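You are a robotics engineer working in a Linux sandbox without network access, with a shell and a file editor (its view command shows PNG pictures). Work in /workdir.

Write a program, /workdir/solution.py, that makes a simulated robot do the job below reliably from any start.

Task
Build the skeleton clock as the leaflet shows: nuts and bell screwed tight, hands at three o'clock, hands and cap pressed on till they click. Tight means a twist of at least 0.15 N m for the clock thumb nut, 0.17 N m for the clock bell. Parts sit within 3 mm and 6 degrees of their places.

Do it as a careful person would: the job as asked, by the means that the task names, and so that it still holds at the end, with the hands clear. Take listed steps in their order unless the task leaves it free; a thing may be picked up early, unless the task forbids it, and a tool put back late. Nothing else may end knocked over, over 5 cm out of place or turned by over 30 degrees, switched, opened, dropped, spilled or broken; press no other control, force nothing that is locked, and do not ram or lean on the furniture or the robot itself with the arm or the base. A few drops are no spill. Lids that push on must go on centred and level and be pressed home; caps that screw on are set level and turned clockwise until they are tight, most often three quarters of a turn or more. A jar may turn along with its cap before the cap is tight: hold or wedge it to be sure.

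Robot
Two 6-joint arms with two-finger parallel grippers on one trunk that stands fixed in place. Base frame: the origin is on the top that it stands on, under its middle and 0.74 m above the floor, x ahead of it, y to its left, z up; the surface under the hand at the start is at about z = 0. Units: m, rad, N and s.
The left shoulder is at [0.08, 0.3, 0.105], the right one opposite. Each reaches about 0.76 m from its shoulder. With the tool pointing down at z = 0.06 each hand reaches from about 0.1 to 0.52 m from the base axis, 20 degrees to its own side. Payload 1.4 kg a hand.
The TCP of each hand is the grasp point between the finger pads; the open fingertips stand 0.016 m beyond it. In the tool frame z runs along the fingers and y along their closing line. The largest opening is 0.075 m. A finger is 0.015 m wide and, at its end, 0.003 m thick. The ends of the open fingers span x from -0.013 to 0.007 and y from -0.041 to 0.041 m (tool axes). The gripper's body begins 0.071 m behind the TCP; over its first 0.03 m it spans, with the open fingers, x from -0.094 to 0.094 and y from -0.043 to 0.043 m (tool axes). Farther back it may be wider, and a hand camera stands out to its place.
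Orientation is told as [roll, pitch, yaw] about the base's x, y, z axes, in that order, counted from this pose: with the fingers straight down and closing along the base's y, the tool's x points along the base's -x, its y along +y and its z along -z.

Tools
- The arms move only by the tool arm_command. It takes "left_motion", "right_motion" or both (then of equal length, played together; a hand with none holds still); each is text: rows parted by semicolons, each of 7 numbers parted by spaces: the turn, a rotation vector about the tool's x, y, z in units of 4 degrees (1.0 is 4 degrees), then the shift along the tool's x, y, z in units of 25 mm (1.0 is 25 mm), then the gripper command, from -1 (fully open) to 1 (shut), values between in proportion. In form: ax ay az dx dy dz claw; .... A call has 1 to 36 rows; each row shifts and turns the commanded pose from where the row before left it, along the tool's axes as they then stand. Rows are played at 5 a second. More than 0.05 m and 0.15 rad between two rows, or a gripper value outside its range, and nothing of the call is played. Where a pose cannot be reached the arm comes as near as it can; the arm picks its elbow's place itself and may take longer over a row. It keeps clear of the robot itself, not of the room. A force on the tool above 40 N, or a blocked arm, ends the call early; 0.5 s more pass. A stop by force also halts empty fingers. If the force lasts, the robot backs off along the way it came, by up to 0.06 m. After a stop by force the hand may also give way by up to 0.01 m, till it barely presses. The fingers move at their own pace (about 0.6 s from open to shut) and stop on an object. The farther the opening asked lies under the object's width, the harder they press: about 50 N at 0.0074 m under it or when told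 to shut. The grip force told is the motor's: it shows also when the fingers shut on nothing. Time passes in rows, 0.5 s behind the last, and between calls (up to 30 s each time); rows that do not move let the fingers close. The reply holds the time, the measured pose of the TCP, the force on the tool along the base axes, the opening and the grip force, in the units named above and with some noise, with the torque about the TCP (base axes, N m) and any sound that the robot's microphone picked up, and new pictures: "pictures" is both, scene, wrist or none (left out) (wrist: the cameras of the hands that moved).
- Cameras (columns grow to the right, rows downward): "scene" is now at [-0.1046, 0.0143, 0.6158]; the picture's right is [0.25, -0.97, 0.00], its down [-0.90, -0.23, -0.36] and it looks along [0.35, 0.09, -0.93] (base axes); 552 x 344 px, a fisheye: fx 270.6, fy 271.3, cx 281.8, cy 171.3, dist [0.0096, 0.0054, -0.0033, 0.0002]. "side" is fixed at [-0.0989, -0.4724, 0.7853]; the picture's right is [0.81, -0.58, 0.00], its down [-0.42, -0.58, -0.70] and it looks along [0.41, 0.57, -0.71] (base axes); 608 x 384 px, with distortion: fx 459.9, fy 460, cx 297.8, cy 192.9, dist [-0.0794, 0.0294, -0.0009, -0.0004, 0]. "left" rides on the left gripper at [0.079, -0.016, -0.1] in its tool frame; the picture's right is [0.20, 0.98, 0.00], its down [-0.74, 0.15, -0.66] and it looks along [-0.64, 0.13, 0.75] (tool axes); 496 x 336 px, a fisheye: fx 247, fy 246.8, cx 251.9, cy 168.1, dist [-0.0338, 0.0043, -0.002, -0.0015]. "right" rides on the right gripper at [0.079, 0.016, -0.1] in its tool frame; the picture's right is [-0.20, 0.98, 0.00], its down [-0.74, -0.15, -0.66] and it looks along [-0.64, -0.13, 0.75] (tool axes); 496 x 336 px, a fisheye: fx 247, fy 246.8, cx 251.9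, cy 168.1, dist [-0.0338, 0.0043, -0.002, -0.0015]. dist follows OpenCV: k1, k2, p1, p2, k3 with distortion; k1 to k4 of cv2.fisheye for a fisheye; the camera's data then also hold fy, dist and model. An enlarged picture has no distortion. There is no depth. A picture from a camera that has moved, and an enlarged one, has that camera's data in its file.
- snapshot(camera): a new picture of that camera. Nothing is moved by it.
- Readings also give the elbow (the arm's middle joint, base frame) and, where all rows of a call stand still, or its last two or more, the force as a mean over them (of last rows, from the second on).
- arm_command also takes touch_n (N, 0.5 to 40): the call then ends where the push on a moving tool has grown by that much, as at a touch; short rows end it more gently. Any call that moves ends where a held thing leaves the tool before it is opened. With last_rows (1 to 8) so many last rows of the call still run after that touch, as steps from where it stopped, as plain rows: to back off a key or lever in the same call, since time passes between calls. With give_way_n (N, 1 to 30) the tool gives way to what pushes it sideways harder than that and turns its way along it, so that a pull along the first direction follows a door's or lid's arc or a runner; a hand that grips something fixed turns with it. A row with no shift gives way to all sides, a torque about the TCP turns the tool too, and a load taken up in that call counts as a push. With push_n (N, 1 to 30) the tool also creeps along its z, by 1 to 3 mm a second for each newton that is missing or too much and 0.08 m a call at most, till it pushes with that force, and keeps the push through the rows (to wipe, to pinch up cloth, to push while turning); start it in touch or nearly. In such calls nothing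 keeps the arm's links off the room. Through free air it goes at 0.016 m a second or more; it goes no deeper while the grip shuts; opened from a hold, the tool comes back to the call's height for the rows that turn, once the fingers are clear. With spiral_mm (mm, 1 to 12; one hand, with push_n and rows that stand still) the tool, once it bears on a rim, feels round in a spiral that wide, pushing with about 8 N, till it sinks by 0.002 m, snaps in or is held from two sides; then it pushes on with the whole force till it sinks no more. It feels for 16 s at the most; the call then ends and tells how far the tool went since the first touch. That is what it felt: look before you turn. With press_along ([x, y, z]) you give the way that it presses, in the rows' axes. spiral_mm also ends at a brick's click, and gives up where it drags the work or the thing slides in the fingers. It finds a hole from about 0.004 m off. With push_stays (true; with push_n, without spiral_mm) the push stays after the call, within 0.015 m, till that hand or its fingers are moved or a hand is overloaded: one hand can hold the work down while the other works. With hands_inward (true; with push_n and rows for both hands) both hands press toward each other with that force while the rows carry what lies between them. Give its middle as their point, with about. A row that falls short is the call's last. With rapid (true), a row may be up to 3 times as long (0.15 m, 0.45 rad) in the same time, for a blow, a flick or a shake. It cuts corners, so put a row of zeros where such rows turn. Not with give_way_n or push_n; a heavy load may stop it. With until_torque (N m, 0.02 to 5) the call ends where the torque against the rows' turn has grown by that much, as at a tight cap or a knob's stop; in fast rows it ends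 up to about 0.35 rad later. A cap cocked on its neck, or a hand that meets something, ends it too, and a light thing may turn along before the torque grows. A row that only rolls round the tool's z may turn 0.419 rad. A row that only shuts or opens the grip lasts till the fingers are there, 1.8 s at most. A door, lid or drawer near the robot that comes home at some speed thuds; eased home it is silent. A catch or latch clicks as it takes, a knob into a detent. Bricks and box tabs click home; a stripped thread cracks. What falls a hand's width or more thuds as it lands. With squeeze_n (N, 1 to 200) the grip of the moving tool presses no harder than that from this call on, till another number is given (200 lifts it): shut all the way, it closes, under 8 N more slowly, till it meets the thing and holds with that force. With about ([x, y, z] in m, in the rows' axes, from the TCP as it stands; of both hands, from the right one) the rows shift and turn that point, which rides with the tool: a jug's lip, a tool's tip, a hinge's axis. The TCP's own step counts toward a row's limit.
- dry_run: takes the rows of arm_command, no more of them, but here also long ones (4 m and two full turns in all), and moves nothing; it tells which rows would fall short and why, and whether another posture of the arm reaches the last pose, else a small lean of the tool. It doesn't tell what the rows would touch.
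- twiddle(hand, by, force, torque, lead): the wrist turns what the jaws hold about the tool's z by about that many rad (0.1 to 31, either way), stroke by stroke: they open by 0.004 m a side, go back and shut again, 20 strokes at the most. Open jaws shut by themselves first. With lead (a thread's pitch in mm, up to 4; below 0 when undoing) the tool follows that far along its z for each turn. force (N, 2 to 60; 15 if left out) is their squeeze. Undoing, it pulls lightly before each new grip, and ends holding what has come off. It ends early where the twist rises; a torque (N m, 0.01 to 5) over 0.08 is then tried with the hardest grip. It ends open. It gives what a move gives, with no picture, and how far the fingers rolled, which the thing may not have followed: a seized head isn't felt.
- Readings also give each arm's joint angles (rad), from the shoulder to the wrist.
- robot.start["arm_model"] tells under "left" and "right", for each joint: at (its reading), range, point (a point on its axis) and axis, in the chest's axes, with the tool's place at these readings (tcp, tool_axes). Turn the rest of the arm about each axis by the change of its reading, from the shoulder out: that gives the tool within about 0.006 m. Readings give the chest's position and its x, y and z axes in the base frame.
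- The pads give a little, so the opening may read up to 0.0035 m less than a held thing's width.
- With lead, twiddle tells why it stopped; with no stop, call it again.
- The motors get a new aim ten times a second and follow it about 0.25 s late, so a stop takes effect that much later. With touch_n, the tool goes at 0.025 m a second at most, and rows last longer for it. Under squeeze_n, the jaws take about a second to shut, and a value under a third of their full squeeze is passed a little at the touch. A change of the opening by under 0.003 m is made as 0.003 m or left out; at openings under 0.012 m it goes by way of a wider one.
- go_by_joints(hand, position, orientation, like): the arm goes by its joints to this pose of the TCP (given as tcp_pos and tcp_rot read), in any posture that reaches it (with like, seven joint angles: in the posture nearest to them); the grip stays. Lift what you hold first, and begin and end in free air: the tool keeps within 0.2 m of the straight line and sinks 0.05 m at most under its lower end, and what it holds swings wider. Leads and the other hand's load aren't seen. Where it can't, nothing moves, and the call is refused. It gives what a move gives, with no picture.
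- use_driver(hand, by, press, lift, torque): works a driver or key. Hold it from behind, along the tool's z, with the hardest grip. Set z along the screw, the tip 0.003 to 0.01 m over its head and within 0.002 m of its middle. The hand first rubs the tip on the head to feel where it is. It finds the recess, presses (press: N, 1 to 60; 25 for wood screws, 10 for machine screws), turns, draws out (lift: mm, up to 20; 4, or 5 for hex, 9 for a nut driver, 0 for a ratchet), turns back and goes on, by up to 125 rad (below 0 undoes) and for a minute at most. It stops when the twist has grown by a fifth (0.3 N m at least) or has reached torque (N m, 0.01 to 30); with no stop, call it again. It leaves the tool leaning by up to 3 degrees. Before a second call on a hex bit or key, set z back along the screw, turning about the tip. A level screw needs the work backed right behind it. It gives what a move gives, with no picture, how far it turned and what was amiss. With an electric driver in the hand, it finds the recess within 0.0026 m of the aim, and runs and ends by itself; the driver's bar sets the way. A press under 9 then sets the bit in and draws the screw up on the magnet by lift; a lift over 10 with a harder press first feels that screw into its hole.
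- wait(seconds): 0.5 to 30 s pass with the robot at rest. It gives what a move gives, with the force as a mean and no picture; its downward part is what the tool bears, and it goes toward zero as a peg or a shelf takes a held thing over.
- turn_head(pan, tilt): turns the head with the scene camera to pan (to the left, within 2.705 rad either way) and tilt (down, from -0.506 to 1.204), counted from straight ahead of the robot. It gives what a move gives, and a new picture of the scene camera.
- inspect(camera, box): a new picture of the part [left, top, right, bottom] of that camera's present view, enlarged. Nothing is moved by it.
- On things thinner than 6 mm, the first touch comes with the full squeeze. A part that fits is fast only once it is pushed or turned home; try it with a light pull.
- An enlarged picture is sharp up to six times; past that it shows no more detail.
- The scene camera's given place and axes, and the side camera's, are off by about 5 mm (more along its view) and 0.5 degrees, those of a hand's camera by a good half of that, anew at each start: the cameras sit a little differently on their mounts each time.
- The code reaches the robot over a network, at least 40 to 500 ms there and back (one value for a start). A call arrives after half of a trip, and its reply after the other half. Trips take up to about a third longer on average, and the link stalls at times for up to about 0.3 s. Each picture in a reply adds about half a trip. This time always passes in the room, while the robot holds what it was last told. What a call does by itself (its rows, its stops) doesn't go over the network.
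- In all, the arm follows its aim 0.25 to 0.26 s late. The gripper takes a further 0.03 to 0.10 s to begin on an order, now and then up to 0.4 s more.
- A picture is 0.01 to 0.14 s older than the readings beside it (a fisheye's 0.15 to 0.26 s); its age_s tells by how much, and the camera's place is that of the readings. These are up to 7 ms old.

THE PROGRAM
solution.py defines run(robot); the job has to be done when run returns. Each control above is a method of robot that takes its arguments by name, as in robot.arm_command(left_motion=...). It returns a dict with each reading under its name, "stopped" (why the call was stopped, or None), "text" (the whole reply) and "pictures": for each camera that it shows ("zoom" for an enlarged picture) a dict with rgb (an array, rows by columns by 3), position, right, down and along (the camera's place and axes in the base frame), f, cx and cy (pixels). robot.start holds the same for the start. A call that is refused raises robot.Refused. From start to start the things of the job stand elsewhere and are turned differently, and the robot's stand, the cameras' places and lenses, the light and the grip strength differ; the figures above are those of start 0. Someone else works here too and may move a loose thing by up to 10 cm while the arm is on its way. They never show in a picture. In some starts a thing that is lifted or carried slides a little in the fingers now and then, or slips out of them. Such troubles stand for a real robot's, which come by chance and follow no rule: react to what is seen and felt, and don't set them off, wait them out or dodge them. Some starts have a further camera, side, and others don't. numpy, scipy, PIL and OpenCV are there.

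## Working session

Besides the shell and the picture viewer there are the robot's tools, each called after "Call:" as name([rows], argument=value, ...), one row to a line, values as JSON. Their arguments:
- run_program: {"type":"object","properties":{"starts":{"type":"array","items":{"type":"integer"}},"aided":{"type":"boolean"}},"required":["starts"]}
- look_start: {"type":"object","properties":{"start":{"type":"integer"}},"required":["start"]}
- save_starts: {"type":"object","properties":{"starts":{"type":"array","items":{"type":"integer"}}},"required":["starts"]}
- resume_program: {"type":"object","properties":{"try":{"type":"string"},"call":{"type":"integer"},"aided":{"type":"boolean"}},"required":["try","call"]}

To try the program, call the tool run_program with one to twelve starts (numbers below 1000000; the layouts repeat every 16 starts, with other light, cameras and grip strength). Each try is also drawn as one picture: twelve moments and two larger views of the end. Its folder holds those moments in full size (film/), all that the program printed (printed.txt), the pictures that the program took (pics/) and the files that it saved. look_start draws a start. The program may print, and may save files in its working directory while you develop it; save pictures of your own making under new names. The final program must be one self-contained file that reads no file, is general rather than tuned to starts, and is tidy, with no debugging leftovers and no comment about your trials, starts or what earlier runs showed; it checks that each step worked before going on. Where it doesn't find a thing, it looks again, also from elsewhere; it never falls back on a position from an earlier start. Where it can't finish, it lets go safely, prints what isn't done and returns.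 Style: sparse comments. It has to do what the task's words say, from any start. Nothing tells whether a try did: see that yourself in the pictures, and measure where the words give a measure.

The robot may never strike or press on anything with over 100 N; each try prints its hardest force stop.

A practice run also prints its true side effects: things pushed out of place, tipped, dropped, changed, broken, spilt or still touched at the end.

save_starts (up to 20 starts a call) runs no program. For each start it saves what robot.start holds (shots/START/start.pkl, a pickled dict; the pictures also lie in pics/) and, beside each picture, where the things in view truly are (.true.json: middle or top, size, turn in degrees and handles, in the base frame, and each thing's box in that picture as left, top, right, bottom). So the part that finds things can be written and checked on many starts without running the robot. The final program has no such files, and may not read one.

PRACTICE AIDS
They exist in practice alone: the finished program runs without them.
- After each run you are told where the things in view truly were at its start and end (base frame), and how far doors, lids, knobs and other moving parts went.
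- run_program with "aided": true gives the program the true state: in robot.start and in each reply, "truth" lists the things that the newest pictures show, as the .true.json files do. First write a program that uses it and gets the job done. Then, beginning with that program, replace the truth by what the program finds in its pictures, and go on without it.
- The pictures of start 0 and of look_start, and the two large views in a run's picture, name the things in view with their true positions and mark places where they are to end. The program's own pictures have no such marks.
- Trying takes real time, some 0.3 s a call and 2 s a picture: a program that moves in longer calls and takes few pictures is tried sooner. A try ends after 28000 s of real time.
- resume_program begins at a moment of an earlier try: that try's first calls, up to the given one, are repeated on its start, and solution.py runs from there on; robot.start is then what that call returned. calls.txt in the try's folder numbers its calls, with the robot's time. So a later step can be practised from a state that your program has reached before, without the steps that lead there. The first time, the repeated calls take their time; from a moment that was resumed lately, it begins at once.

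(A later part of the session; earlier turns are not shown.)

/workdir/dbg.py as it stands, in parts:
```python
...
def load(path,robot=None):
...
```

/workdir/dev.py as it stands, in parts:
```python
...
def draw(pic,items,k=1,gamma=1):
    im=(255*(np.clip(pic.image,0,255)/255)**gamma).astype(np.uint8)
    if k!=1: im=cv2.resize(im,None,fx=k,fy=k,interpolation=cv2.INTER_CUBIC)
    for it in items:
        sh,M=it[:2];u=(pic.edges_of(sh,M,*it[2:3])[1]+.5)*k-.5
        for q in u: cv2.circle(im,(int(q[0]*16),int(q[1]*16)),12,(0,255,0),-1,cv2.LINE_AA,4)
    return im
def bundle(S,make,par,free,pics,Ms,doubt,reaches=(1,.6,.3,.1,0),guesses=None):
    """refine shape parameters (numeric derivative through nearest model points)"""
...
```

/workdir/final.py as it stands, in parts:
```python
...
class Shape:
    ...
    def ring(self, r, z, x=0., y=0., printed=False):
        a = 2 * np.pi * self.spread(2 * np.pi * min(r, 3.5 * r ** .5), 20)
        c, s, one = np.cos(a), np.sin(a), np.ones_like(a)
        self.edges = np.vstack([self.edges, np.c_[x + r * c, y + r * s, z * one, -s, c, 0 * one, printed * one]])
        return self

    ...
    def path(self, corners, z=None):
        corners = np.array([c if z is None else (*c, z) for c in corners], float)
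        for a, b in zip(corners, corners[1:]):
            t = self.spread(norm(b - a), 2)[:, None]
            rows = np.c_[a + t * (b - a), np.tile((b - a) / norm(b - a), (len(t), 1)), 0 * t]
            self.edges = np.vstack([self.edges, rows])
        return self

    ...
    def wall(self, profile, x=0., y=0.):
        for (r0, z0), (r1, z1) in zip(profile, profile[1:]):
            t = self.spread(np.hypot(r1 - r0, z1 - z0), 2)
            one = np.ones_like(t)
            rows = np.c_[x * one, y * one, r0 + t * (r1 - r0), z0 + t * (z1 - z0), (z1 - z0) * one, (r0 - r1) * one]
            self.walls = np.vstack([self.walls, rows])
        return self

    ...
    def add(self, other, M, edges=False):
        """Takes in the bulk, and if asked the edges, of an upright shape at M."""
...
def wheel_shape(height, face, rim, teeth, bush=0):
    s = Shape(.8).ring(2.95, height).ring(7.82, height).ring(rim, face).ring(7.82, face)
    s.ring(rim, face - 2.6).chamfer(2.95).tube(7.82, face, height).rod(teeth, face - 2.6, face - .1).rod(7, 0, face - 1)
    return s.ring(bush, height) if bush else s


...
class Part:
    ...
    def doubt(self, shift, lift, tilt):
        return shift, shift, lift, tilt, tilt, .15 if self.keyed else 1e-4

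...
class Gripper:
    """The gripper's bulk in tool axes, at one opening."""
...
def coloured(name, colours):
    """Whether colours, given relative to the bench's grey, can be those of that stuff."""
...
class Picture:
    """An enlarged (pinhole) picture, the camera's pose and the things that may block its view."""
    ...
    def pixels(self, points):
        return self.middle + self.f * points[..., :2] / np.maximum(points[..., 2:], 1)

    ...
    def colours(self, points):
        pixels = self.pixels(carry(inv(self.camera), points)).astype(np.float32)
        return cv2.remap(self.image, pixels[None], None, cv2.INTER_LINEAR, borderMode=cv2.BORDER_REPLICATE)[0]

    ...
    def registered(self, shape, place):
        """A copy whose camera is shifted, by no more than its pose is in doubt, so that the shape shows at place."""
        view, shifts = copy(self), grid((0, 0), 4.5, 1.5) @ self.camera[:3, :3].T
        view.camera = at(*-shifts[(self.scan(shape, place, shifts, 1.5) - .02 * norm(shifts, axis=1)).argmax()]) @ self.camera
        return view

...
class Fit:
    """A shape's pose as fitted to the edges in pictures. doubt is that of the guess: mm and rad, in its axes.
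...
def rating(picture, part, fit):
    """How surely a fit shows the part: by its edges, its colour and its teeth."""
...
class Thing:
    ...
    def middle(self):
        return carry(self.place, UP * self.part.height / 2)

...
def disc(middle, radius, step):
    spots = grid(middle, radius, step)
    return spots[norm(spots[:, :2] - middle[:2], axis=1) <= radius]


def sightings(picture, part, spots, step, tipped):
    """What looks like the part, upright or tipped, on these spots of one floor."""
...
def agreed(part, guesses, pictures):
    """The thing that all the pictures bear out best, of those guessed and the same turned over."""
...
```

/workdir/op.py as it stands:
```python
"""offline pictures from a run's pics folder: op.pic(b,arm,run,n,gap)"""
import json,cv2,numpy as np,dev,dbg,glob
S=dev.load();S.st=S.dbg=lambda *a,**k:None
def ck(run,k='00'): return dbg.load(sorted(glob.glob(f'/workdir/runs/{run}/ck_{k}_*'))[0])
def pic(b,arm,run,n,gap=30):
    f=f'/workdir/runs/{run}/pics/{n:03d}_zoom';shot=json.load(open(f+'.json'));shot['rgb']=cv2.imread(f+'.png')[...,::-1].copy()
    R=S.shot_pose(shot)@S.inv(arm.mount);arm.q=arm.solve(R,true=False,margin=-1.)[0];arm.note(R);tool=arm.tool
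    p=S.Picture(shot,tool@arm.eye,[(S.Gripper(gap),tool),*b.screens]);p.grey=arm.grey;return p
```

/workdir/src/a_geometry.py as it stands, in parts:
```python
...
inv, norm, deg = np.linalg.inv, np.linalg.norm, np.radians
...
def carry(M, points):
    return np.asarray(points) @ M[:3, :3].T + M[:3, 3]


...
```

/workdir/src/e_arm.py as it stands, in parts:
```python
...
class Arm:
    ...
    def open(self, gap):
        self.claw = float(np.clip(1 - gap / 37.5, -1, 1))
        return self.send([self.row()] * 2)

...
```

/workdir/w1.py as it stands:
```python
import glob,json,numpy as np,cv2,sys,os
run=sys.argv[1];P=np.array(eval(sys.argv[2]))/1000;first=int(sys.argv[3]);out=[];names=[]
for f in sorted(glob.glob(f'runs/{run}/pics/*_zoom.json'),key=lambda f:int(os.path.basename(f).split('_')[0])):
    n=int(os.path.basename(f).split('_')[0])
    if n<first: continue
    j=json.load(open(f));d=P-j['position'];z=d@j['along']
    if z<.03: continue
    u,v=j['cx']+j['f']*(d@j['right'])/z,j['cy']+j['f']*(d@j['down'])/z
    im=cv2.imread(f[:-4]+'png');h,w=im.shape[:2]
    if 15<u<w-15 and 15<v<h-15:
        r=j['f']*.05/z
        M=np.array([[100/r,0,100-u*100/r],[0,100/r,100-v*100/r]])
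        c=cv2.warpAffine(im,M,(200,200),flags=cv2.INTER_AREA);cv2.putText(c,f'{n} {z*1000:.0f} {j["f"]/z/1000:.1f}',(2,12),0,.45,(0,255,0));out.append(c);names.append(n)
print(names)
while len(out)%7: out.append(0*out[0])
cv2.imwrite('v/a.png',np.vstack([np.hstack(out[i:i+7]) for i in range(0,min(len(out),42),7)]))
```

View /workdir/v/a.png

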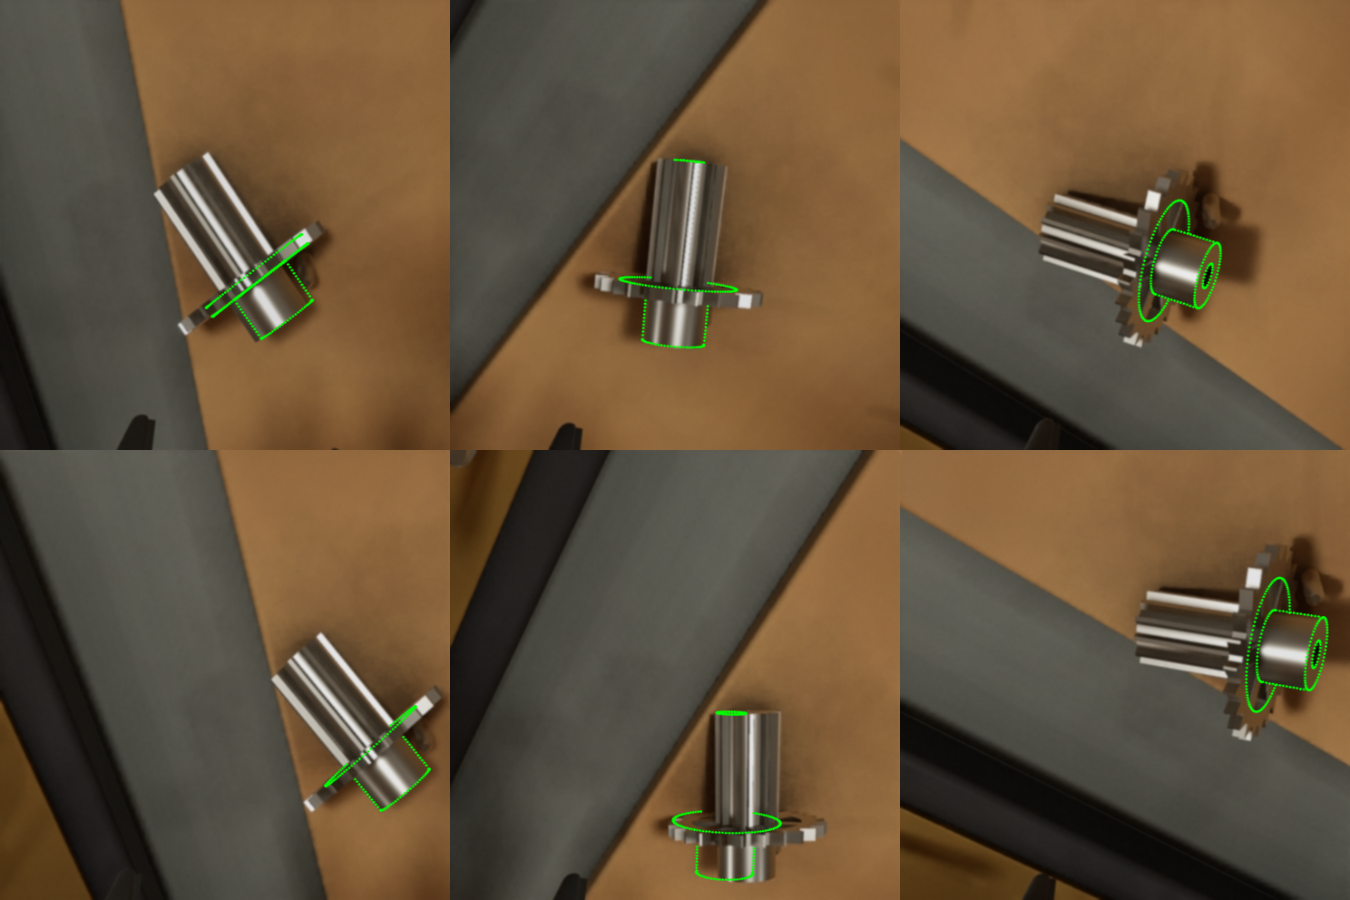

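```bash
cd /workdir && export OMP_NUM_THREADS=1 OPENBLAS_NUM_THREADS=1 && cp -r src src_053 && cat tipset.py | head -40 && cat > w3.py <<'EOF'
import op,pickle,numpy as np,dev,cv2
S=op.S;O=pickle.load(open('tip.pkl','rb'));parts={p.name:p for p in S.LOOSE};out=[]
for i,o in enumerate(O):
    part=parts[o['part']];p=S.Picture(o['shot'],o['camera'],[(S.Gripper(30),o['tool'])]);p.grey=o['grey']
    e=S.carry(S.inv(o['pose']),p.camera[:3,3])-(0,0,part.height/2);el=np.degrees(np.arcsin(e[2]/S.norm(e)))
    f=S.Fit(part.shape,o['pose'],[p],part.doubt(1,1,.025),1)
    c=p.pixels(S.carry(S.inv(p.camera)@o['pose'],(0,0,part.height/2)));r=p.f/S.norm(e)*42
    im=dev.draw(p,[])[...,::-1];M=np.array([[70/r,0,70-c[0]*70/r],[0,70/r,70-c[1]*70/r]]);im=cv2.warpAffine(im,M,(140,140))
    cv2.putText(im,f'{i} e{el:.0f} {f.score:.2f} {S.rating(p,part,f):.2f}',(1,11),0,.4,(0,255,0));out.append(im)
while len(out)%10: out.append(0*out[0])
print(len(O),O[0].keys());cv2.imwrite('v/a.png',np.vstack([np.hstack(out[i:i+10]) for i in range(0,len(out),10)]))
EOF
python w3.py
```

```text
"""builds tip.pkl: search tiles that show a thing later confirmed as tipped"""
import op,numpy as np,glob,json,pickle,dbg,os
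S=op.S;out=[]
for d in sorted(glob.glob('runs/04[4-9]_*')+glob.glob('runs/05*_*')):
    run=d[5:]
    if not os.path.exists(d+'/fits.pkl') or not glob.glob(d+'/ck_00_*'): continue
    L=pickle.load(open(d+'/fits.pkl','rb'));calls=[int(l.split()[0]) for l in open(d+'/calls.txt') if l.split()[-1]=='inspect']
    ns=sorted(int(p.split('/')[-1].split('_')[0]) for p in glob.glob(d+'/pics/*_zoom.json'))
    if len(ns)!=len(calls): print('skip',run,len(ns),len(calls));continue
    cks=sorted((int(p.split('_')[-1][:-4]),p) for p in glob.glob(d+'/ck_*'));seen=set()
    for l in L:
        if l['name']!='examine' or l['score']<.62 or S.tilt_of(l['pose'])<.4 or l['n'] in seen: continue
        seen.add(l['n']);b=dbg.load(([cks[0]]+[c for c in cks if c[0]<l['n']])[-1][1]);part={p.name:p for p in S.LOOSE}[l['part']];t=S.Thing(part,l['pose'])
        last=max([m['n'] for m in L if m['name']=='hold' and m['n']<l['n']],default=0);k=0
        for c,n in list(zip(calls,ns))[::-1]:
            if not max(last,l['n']-40)<c<l['n']-7 or k>=3: continue
            shot=json.load(open(f'{d}/pics/{n:03d}_zoom.json'));R=S.shot_pose(shot)
            dist=S.norm(R[:3,3]-t.middle)
            if not 1.5<shot['f']/dist<2.6 or dist>400: continue
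            arms=[a for a in (b.left,b.right) if a.solve(R@S.inv(a.mount),true=False,margin=-.01)[1]<2]
            arm=min(arms,key=lambda a:abs(a.solve(R@S.inv(a.mount),true=False,margin=-.01)[0][0]),default=None)
            if arm is None: continue
            p=op.pic(b,arm,run,n,30)
            if p.visible(S.carry(t.place,part.skin)).mean()>.8:
                k+=1;out.append(dict(run=run,n=n,part=part.name,pose=t.place,camera=p.camera,tool=arm.tool,grey=p.grey,shot=dict(p_f=p.f,f=p.f,cx=p.middle[0],cy=p.middle[1],rgb=__import__('cv2').imread(f'{d}/pics/{n:03d}_zoom.png')[...,::-1].copy())))
pickle.dump(out,open('tip.pkl','wb'));from collections import Counter;print(len(out),Counter(o['part'] for o in out))
49 dict_keys(['run', 'n', 'part', 'pose', 'camera', 'tool', 'grey', 'shot'])
```

View /workdir/v/a.png

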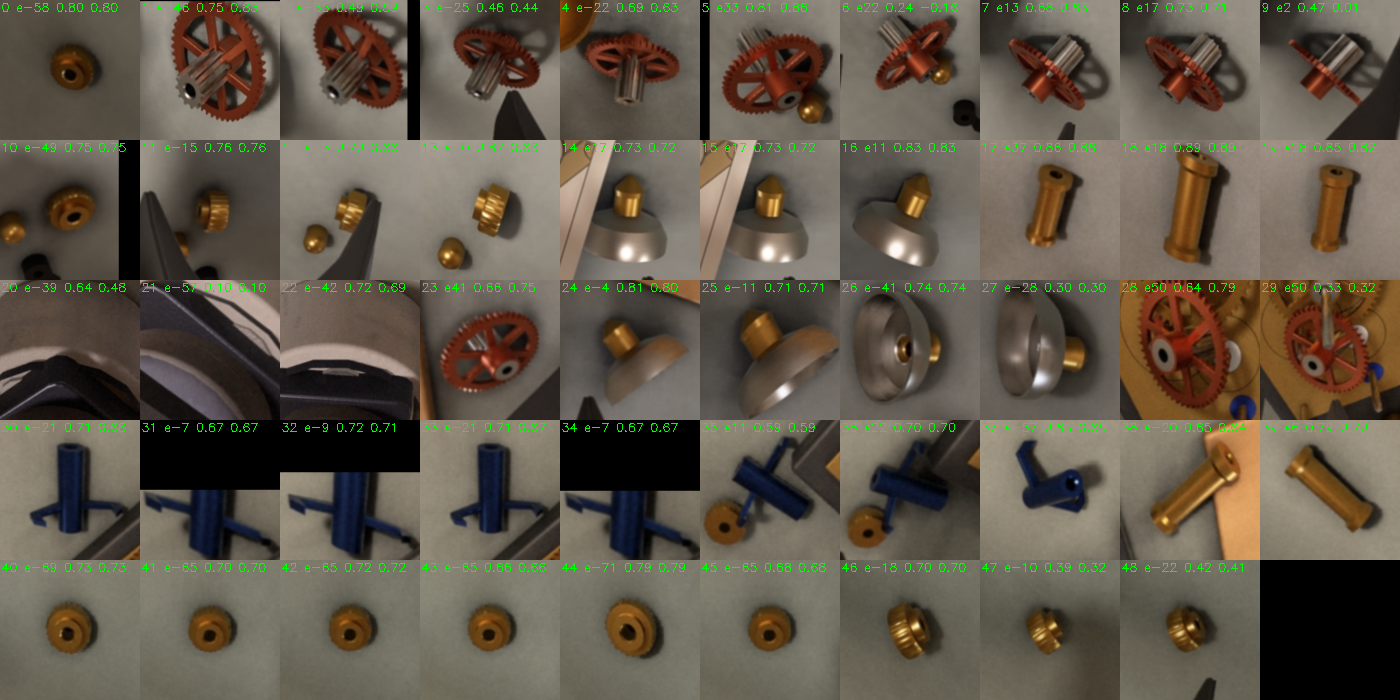

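```bash
cd /workdir && export OMP_NUM_THREADS=1 OPENBLAS_NUM_THREADS=1 && cat > w4.py <<'EOF'
import recal,op,numpy as np,dev,cv2,pickle
S=op.S;run='053_start1022';b=recal.make(run,1022);part=S.ESCAPE;T=np.array([288,228,25.])
ps=[op.pic(b,b.left,run,n,24) for n in (490,493,496)]
g=[s for p in ps[:2] for s in S.sightings(p,part,S.disc(T,20,1.5),1.5,True)[:3]]
M=S.agreed(part,g,ps).place
def make(q):
    s=S.wheel_shape(42,30.5,14.5,19.5);return s.wall([(q['r'],.7),(q['r'],27)]).ring(q['e'],0)
P=[op.pic(b,b.left,run,n,24) for n in (490,493,496,499,502,505,807,810,813)]
Ms=[]
for p in P:
    v=p.registered(make(dict(r=8,e=7.6)),M);Ms.append(S.Fit(make(dict(r=8,e=7.6)),p.camera@S.inv(v.camera)@M,[p],part.doubt(2,2,.04),1.5).pose)
par,Ms=dev.bundle(S,make,dict(r=8,e=7.6),['r','e'],P,Ms,part.doubt(2,2,.04))
out=[]
for p,N in zip(P,Ms):
    c=p.pixels(S.carry(S.inv(p.camera)@N,(0,0,21)));im=dev.draw(p,[(make(par),N)],2)[...,::-1]
    out.append(cv2.warpAffine(im,np.array([[1.,0,230-2*c[0]],[0,1,230-2*c[1]]]),(460,460)))
    e=S.carry(S.inv(N),p.camera[:3,3])-(0,0,21);print(S.carry(N,(0,0,21)),N[:3,2],np.degrees(np.arcsin(e[2]/S.norm(e))).round())
cv2.imwrite('v/a.png',np.vstack([np.hstack(out[i:i+3]) for i in range(0,len(out),3)]))
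pickle.dump(Ms[0],open('v/true1022.pkl','wb'))
EOF
python w4.py
```

```text
{'r': (8.03, 0.01), 'e': (8.04, 0.03)} [0.74 0.75 0.66 0.68 0.64 0.74 0.78 0.76 0.64]
[293.95 224.2   24.22] [0.77 0.48 0.43] 4.0
[294.03 224.02  24.91] [0.77 0.48 0.41] -3.0
[294.63 224.15  22.69] [0.77 0.49 0.41] 21.0
[294.32 224.72  23.94] [0.78 0.47 0.41] -0.0
[293.92 225.26  25.31] [0.78 0.49 0.4 ] -9.0
[294.17 224.18  23.81] [0.78 0.48 0.41] 19.0
[294.14 225.34  24.51] [0.76 0.48 0.43] 4.0
[294.14 224.93  24.52] [0.77 0.48 0.43] -1.0
[294.48 223.17  23.18] [0.77 0.49 0.41] 19.0
```

View /workdir/v/a.png

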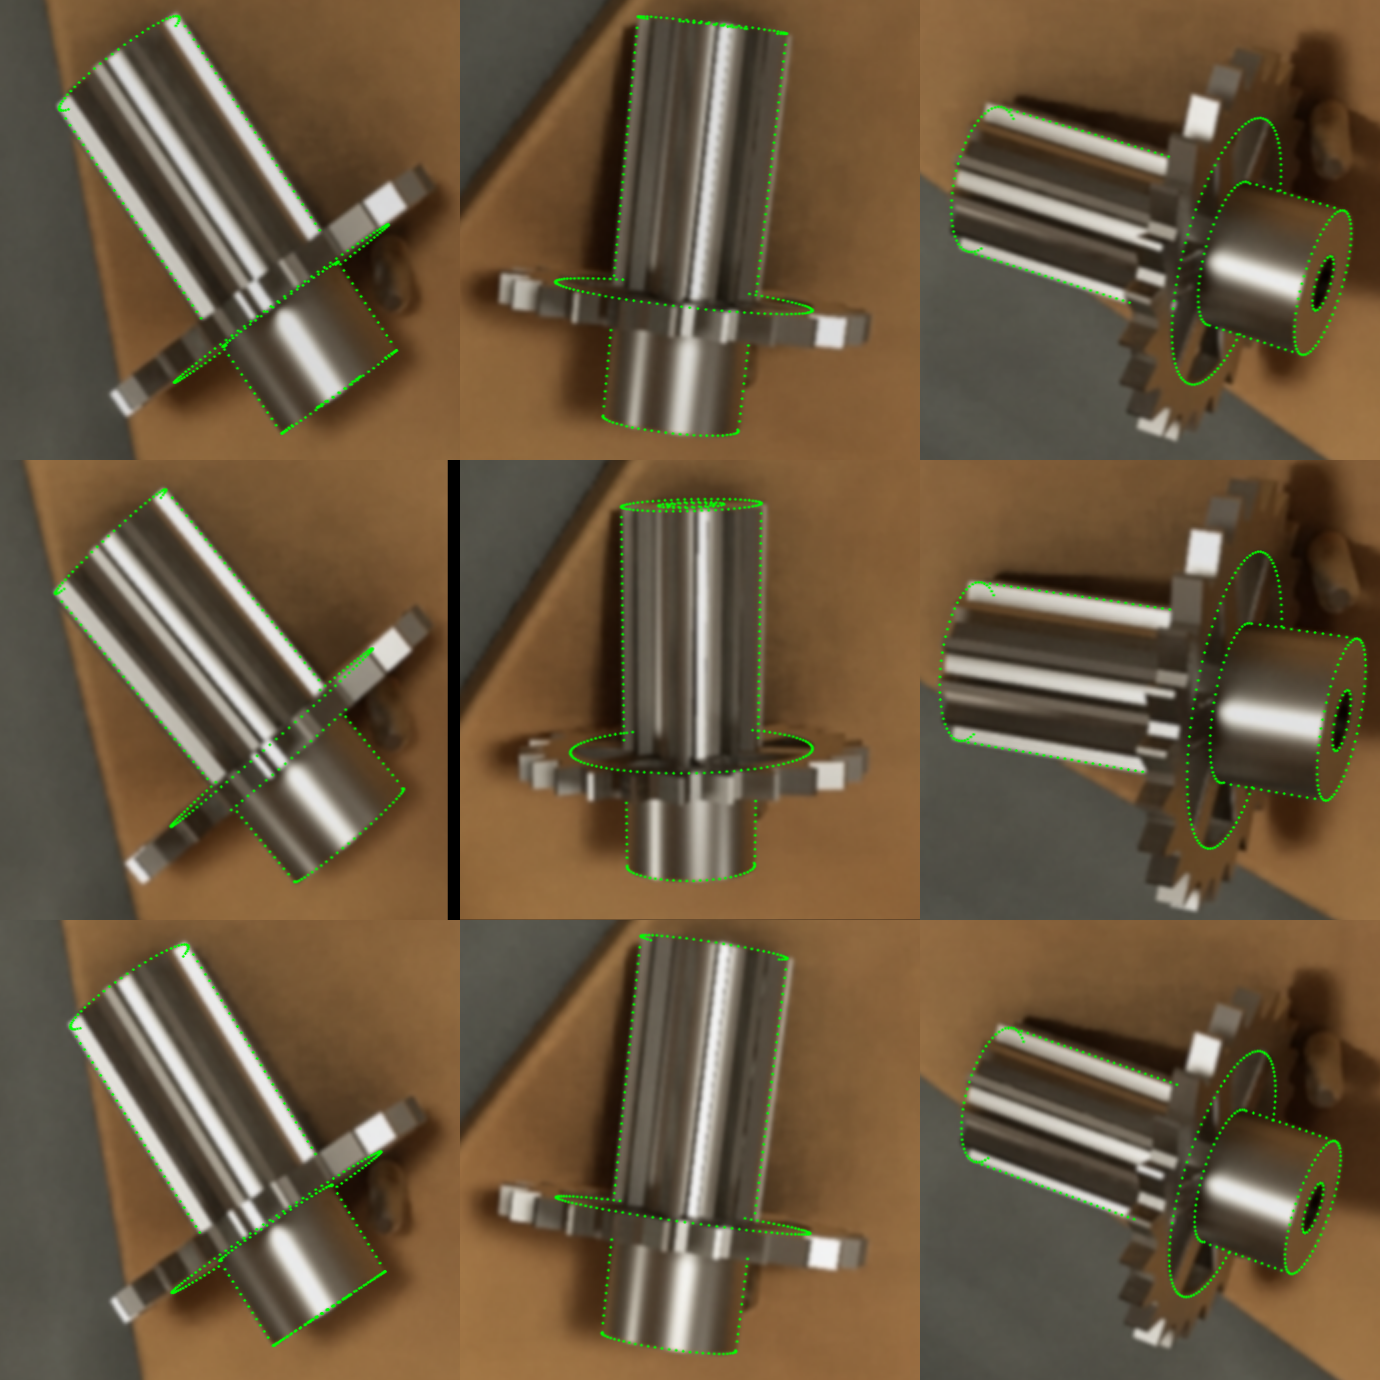

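```bash
cd /workdir && export OMP_NUM_THREADS=1 OPENBLAS_NUM_THREADS=1 && cat ex.py | head -30; sed -n 1,60p dbg.py; cat > w5.py <<'EOF'
import op,numpy as np,glob,pickle,os
S=op.S
for d in sorted(glob.glob('runs/04[7-9]_*')+glob.glob('runs/05*_*')):
    if not os.path.exists(d+'/fits.pkl'): continue
    L=pickle.load(open(d+'/fits.pkl','rb'));seen=set();r=[]
    for l in L:
        if l['name']=='examine' and l['n'] not in seen:
            seen.add(l['n'])
            if l['score']<.64: r.append(f"{l['n']}:{l['part'][:4]}:{l['score']:.2f}")
    print(d[5:],len(seen),' '.join(r))
EOF
python w5.py
```

```text
"""montage of logged fits: ex.py out run:call[:name] ..."""
import sys,pickle,dev,cv2,numpy as np,mont
S=dev.load();P={p.name:p for p in S.LOOSE+[S.PLATE]}
def pic(e):
    p=S.Picture(dict(rgb=cv2.imdecode(e['png'],1),f=e['f'],cx=e['cx'],cy=e['cy']),e['camera'],[(S.Gripper(e['gap']),e['tool'])] if e['tool'] is not None else []);p.grey=e['grey'];return p
def ents(a):
    r,n,*k=a.split(':');return [e for e in pickle.load(open(f'runs/{r}/fits.pkl','rb')) if e['n']==int(n) and (not k or e['name']==k[0])]
if __name__=='__main__':
    ims=[]
    for a in sys.argv[3:]:
        for e in ents(a):
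            p=pic(e);part=P.get(e['part'])
            im=dev.draw(p,[(part.shape if part else S.base_shape(),e['pose'])],gamma=.75)
            if part and part.reach<30:
                c=p.pixels(S.carry(S.inv(p.camera)@e['pose'],[0,0,part.height/2])).astype(int);h=int((part.reach+12)*p.f/np.linalg.norm(e['pose'][:3,3]-p.camera[:3,3]))
                c=c.clip(h,p.size-h);im=im[max(c[1]-h,0):c[1]+h,max(c[0]-h,0):c[0]+h]
            ims.append(im)
    mont.mont(ims,sys.argv[1],int(sys.argv[2]),260)
"""dev-only helpers that the #DBG lines call"""
import dev,pickle,numpy as np,cv2,time,os,harness as H,traceback
class D: n=0;robot=None;quiet=False;log=[]
def install(S,robot):
    D.robot=R=H.Rec(robot,False);H.patch(S)
    def tw(M): return S.twist(M)*[1,1,1,57.3,57.3,57.3]
    def f(v,k=1): return '['+' '.join('%.*f'%(k,x) for x in v)+']'
    def dbg(name,p,part,fit,guess,shape=None,screens=()):
        if not p: return
        sh=shape or part.shape;fn='%04d_%s'%(R.n,name)
        print('  ',fn,part.name[:6] if part else '','%.2f/%d'%(fit.score,fit.count),f(tw(S.inv(guess)@fit.pose)),'tilt%.0f'%np.degrees(S.tilt_of(fit.pose)))
        cv2.imwrite(fn+'.jpg',dev.draw(p,[(sh,fit.pose,screens)])[...,::-1],[1,80])
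        D.log.append(dict(n=R.n,name=name,part=part and part.name,pose=fit.pose,guess=guess,camera=p.camera,f=p.f,cx=p.middle[0],cy=p.middle[1],png=cv2.imencode('.png',p.shot['rgb'])[1],grey=p.grey,gap=getattr(p.screens[0][0],'half',0)*2 if p.screens else 0,tool=p.screens[0][1] if p.screens else None,score=fit.score))
    def st(A,tag=''): print('  ',R.n,tag,'tip',f(S.carry(A.tool,(0,0,16))),'lag',f(tw(S.inv(A.reading)@A.aim)[:3]),'F',f(A.force),'M',f(A.torque,2),'gap %.1f'%A.gap,(A.reply['stopped'] or '')[:40])
    def keep_tile(spot,p): D.log.append(dict(n=0,name='tile',part=None,spot=spot,camera=p.camera,f=p.f,cx=p.middle[0],cy=p.middle[1],png=cv2.imencode('.png',p.shot['rgb'])[1],grey=p.grey,gap=p.screens[0][0].half*2,tool=p.screens[0][1]))
    S.dbg,S.st,S.tw,S.ff,S.keep_tile=dbg,st,tw,f,keep_tile
    return R
def save(b,name):
    S=dev.sys.modules['S'];parts=S.LOOSE+[S.PLATE]
    class P(pickle.Pickler):
        def persistent_id(s,o):
            if o is D.robot: return 'robot'
            if isinstance(o,S.Part): return o.name
    with open(f'ck_{name}_{D.robot.n}.pkl','wb') as fh: P(fh).dump(b)
    print('== checkpoint',name,D.robot.n,'t=%.0f cpu=%.0f'%(b.left.reply['t'],time.process_time()),flush=True)
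def load(path,robot=None):
    dev.sys.modules['S'].Finisher=dev.sys.modules['S'].Builder
    S=dev.sys.modules['S'];parts={p.name:p for p in S.LOOSE+[S.PLATE]}
    class U(pickle.Unpickler):
        def persistent_load(s,k): return D.robot if k=='robot' else parts[k]
    b=U(open(path,'rb')).load()
    for a in b.left,b.right:
        a.trail=getattr(a,"trail",None) or [a.q];a.errors=np.r_[a.errors,0,0,0][:19];a.limits[2,0]=S.STRETCHED
    if getattr(b,"site",None) is None: b.site=b.base
    if not hasattr(b,"rails"): b.rails=S.level(b.loose(S.PLATE)[0].place,12) if b.loose(S.PLATE) else None
    if D.robot is not None: D.robot.n=int(path.split('_')[-1][:-4])
    return b
def things(b):
    S=dev.sys.modules['S']
    print(' '.join('%s%.2f(%d,%d%s)'%(t.part.name[:3],t.score,*t.middle[:2],',%d°'%np.degrees(S.tilt_of(t.place)) if S.tilt_of(t.place)>.07 else '') for t in sorted(b.things,key=lambda t:t.part.name) if t.score>.55))
def finish(): pickle.dump(D.log,open('fits.pkl','wb'))
def inject(S,R,p,limit=3000):
    """practice only: lets go of a carried part now and then, to exercise the recovery"""
    rng=np.random.default_rng(int(abs(R.start['right_tcp_pos'][0])*1e5+abs(R.start['left_wrist_torque'][0])*1e3));go,send=S.Bench.go,S.Arm.send;D.drop=False;D.plate=.5
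    def go2(self,arm,goal,load=None,**k):
        D.drop=load is not None and rng.random()<(D.plate if self.held is S.PLATE and p else p)
        if D.drop and self.held is S.PLATE: D.plate=0
        try: return go(self,arm,goal,load,**k)
        finally: D.drop=False
    def send2(self,rows,**o):
        if R.n>limit: raise RuntimeError('call limit')
        if not D.drop or len(rows)<9: return send(self,rows,**o)
        D.drop=False;k=int(rng.integers(3,8) if rng.random()<.6 else rng.integers(3,len(rows)-3));c=max(1-(self.gap+5)/37.5,-1)
        r=send(self,rows[:k-2]+[' '.join(x.split()[:6])+' %.3f'%c for x in rows[k-2:k+1]],**o)
        print('   EVENT INJECTED drop at row',k,'of',len(rows),S.carry(self.tool,(0,0,16)).round(),r)
        self.claw=c;send(self,[self.row()]*3);self.claw=1.;send(self,[self.row()]*6);self.aim=self.reading
        return 'injected drop'
    S.Bench.go,S.Arm.send=go2,send2
047_start80 21 990:thum:0.30
047_start81 0 
047_start82 38 399:copp:0.63 696:copp:-0.27 1454:thum:0.22
047_start83 0 
048_start84 10 378:anch:0.31 455:anch:-0.01 718:anch:0.12
048_start85 29 872:dial:0.47 1270:cap:0.35 1282:cap:0.50 1356:cap:0.32 1367:cap:0.50 1408:cap:0.21 1414:cap:0.41 1420:cap:0.34 1460:cap:0.41 1528:cap:0.38 1535:cap:0.10 1542:cap:0.27 1580:cap:0.38 1586:cap:0.31 1661:cap:0.46 1685:cap:0.03 1691:cap:0.09 1697:cap:0.28 1718:cap:0.28 1736:cap:-0.10 1742:cap:0.23 1748:cap:0.39
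048_start97 12 324:copp:0.59
048_start99 42 207:pill:0.31 213:pill:0.23 221:pill:0.40 1808:dial:0.46 1824:dial:0.36 1832:dial:0.37 1838:dial:0.52 1844:dial:0.15 1862:dial:0.58 1871:dial:0.53 1911:dial:0.33 1920:dial:0.03 1929:dial:0.11 1947:dial:0.60 1956:dial:0.62 1996:dial:0.37 2002:dial:0.35
049_start99 0 
050_start0 0 
050_start1 0 
051_start102 17 382:esca:0.31 475:esca:0.25 484:esca:-0.09 635:esca:0.15 644:esca:0.12 653:esca:0.17 708:esca:0.08 824:esca:0.28
051_start103 13 958:bell:0.00
051_start104 32 256:pill:0.35
051_start115 44 259:pill:0.44 270:pill:0.35
052_start108 11 271:cap:0.28
052_start109 8 251:thum:0.42
052_start120 11 256:pill:0.28 267:thum:0.26
052_start121 11 275:cap:0.44 1767:cap:0.25 1776:cap:0.30 1787:cap:0.42
```

```bash
cd /workdir && export OMP_NUM_THREADS=1 OPENBLAS_NUM_THREADS=1 && cat > w6.py <<'EOF'
import glob,json,numpy as np,cv2,sys,os
# all zoom pictures of a run in a range, as thumbnails
run,a,b=sys.argv[1],int(sys.argv[2]),int(sys.argv[3]);k=int(sys.argv[4]) if len(sys.argv)>4 else 140;out=[]
for f in sorted(glob.glob(f'runs/{run}/pics/*_zoom.png'),key=lambda f:int(os.path.basename(f).split('_')[0])):
    n=int(os.path.basename(f).split('_')[0])
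    if a<=n<=b:
        c=cv2.resize(cv2.imread(f),(k,k),interpolation=cv2.INTER_AREA);cv2.putText(c,str(n),(2,12),0,.45,(0,255,0));out.append(c)
m=1400//k
while len(out)%m: out.append(0*out[0])
cv2.imwrite('v/a.png',np.vstack([np.hstack(out[i:i+m]) for i in range(0,len(out),m)]));print(len(out))
EOF
python w1.py 053_start1023 "(254,384,31)" 0
```

```text
[2, 4, 16, 36, 39, 86, 103, 113, 191, 208, 533, 549, 558, 679, 682, 685, 688, 693, 695, 700, 704, 861, 863, 866, 868, 870, 872, 877, 1383, 1385, 1387, 1389, 1391, 1393, 1396, 1493, 1669, 1670, 1672, 1674, 1676, 1678, 1680, 1682, 1684, 1686, 1688, 1691, 1713, 1715, 1717, 1719, 1721, 1725, 1820, 1822, 1824, 1826, 1830]
```

View /workdir/v/a.png

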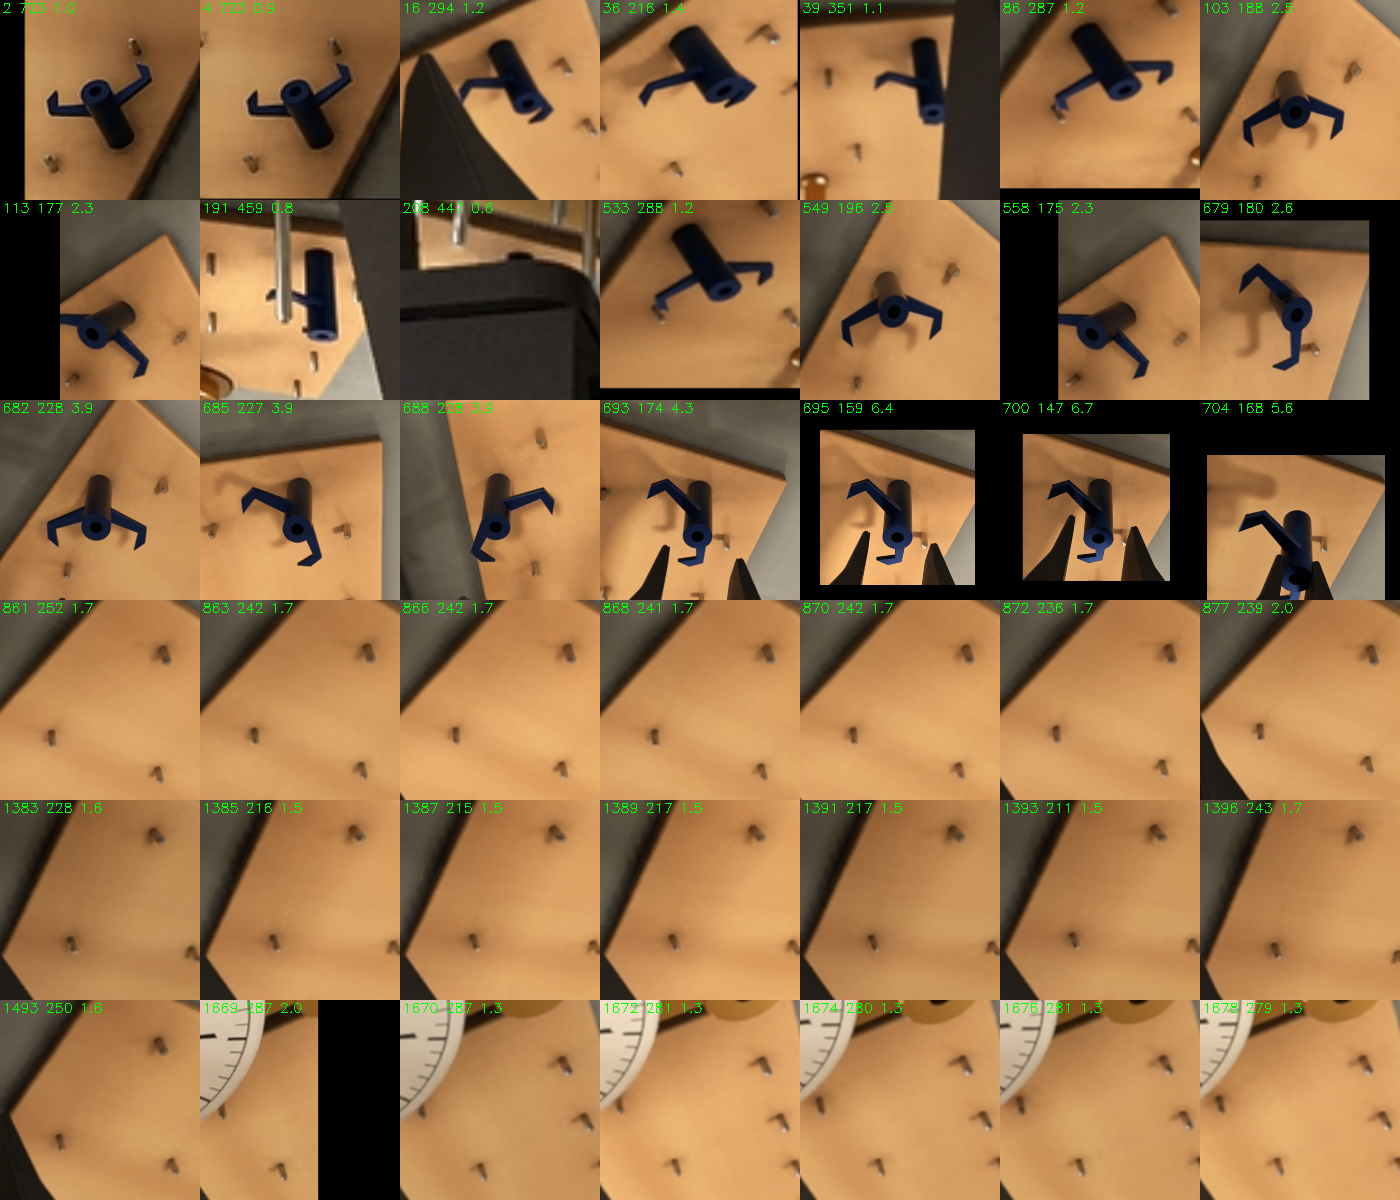

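Call:
save_starts(starts=[1023,1011,1018])

```text
shots/1023: start.pkl, pics/000_scene.true.json, pics/000_right.true.json, pics/000_left.true.json, pics/000_side.true.json
shots/1011: start.pkl, pics/000_scene.true.json, pics/000_right.true.json, pics/000_left.true.json, pics/000_side.true.json
shots/1018: start.pkl, pics/000_scene.true.json, pics/000_right.true.json, pics/000_left.true.json, pics/000_side.true.json
```

```bash
cd /workdir && export OMP_NUM_THREADS=1 OPENBLAS_NUM_THREADS=1 && python recal.py 053_start1023 1023 | tail -3 && python recal.py 053_start1011 1011 | tail -2 && cat > w7.py <<'EOF'
import recal,op,numpy as np,dev,cv2,pickle
S=op.S;run='053_start1023';b=recal.make(run,1023);part=S.ANCHOR;T=np.array([254,384,0.])
ps=[op.pic(b,b.left,run,n,75) for n in (682,685,688)]
g=[s for p in ps[:2] for s in S.sightings(p,part,S.disc(T,20,1.5)+6*S.UP,1.5,False)[:3]]
a=S.agreed(part,g,ps);print(a.middle,a.score)
for n in 86,103,533,549,679,682,685,688:
    p=op.pic(b,b.left,run,n,75);v=p.registered(part.rough,a.place);f=S.Fit(part.shape,a.place,[v],part.doubt(2,2,.04),2)
    col=np.median(v.colours(S.carry(f.pose,part.patch)),0)/v.grey
    ss=S.sightings(p,part,S.disc(T+(7,9,0),60,2.5),2.5,False)
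    print(n,round(f.score,2),round(f.weakest,2),f.count,round(S.rating(v,part,f),2),col,S.coloured('blue',col),[(s.middle.round(),round(s.score,2)) for s in ss])
EOF
python w7.py; grep -c . runs/053_start1011/calls.txt; ls runs/053_start1011/pics | grep png | sort -n | tail -1; python w6.py 053_start1011 1780 2200
```

```text
 [  0.     1.     0.   230.68]
 [  0.     0.     1.    25.  ]
 [  0.     0.     0.     1.  ]] [ 0.   -0.01  0.    0.02  0.02 -0.06  0.    0.01  0.02  0.   -0.12 -1.01 -2.65  0.   -0.   -0.    7.91 -4.59 -1.42] [134.87 126.   111.29]
 [  0.     0.     1.    25.  ]
 [  0.     0.     0.     1.  ]] [-0.01 -0.01  0.   -0.01 -0.04  0.06  0.    0.    0.02  0.    3.13  3.2  -1.45 -0.   -0.    0.01  1.8   3.18 -1.11] [108.99 100.15  89.78]
[250.49 381.46  31.25] 0.5701686683831121
86 0.69 0.59 423 0.69 [0.05 0.09 0.18] True [(array([255., 387.,  23.]), np.float64(0.68)), (array([256., 388.,  21.]), np.float64(0.53)), (array([255., 386.,  23.]), np.float64(0.49)), (array([256., 388.,  22.]), np.float64(0.49))]
103 0.7 0.62 428 0.45 [0.29 0.24 0.29] False []
533 0.69 0.62 424 0.69 [0.05 0.07 0.16] True [(array([254., 386.,  24.]), np.float64(0.67)), (array([256., 387.,  22.]), np.float64(0.5)), (array([256., 388.,  22.]), np.float64(0.49)), (array([255., 386.,  23.]), np.float64(0.49))]
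549 0.71 0.65 429 0.46 [0.26 0.23 0.3 ] False [(array([251., 382.,  30.]), np.float64(0.46))]
679 0.71 0.59 435 0.71 [0.15 0.21 0.21] True [(array([250., 383.,  30.]), np.float64(0.71))]
682 0.73 0.59 437 0.48 [0.21 0.2  0.24] False [(array([252., 382.,  30.]), np.float64(0.48))]
685 0.67 0.58 411 0.67 [0.15 0.22 0.26] True [(array([251., 383.,  30.]), np.float64(0.67))]
688 0.72 0.66 405 0.47 [0.25 0.22 0.26] False [(array([251., 381.,  30.]), np.float64(0.47))]
1998
2071_zoom.png
100
```

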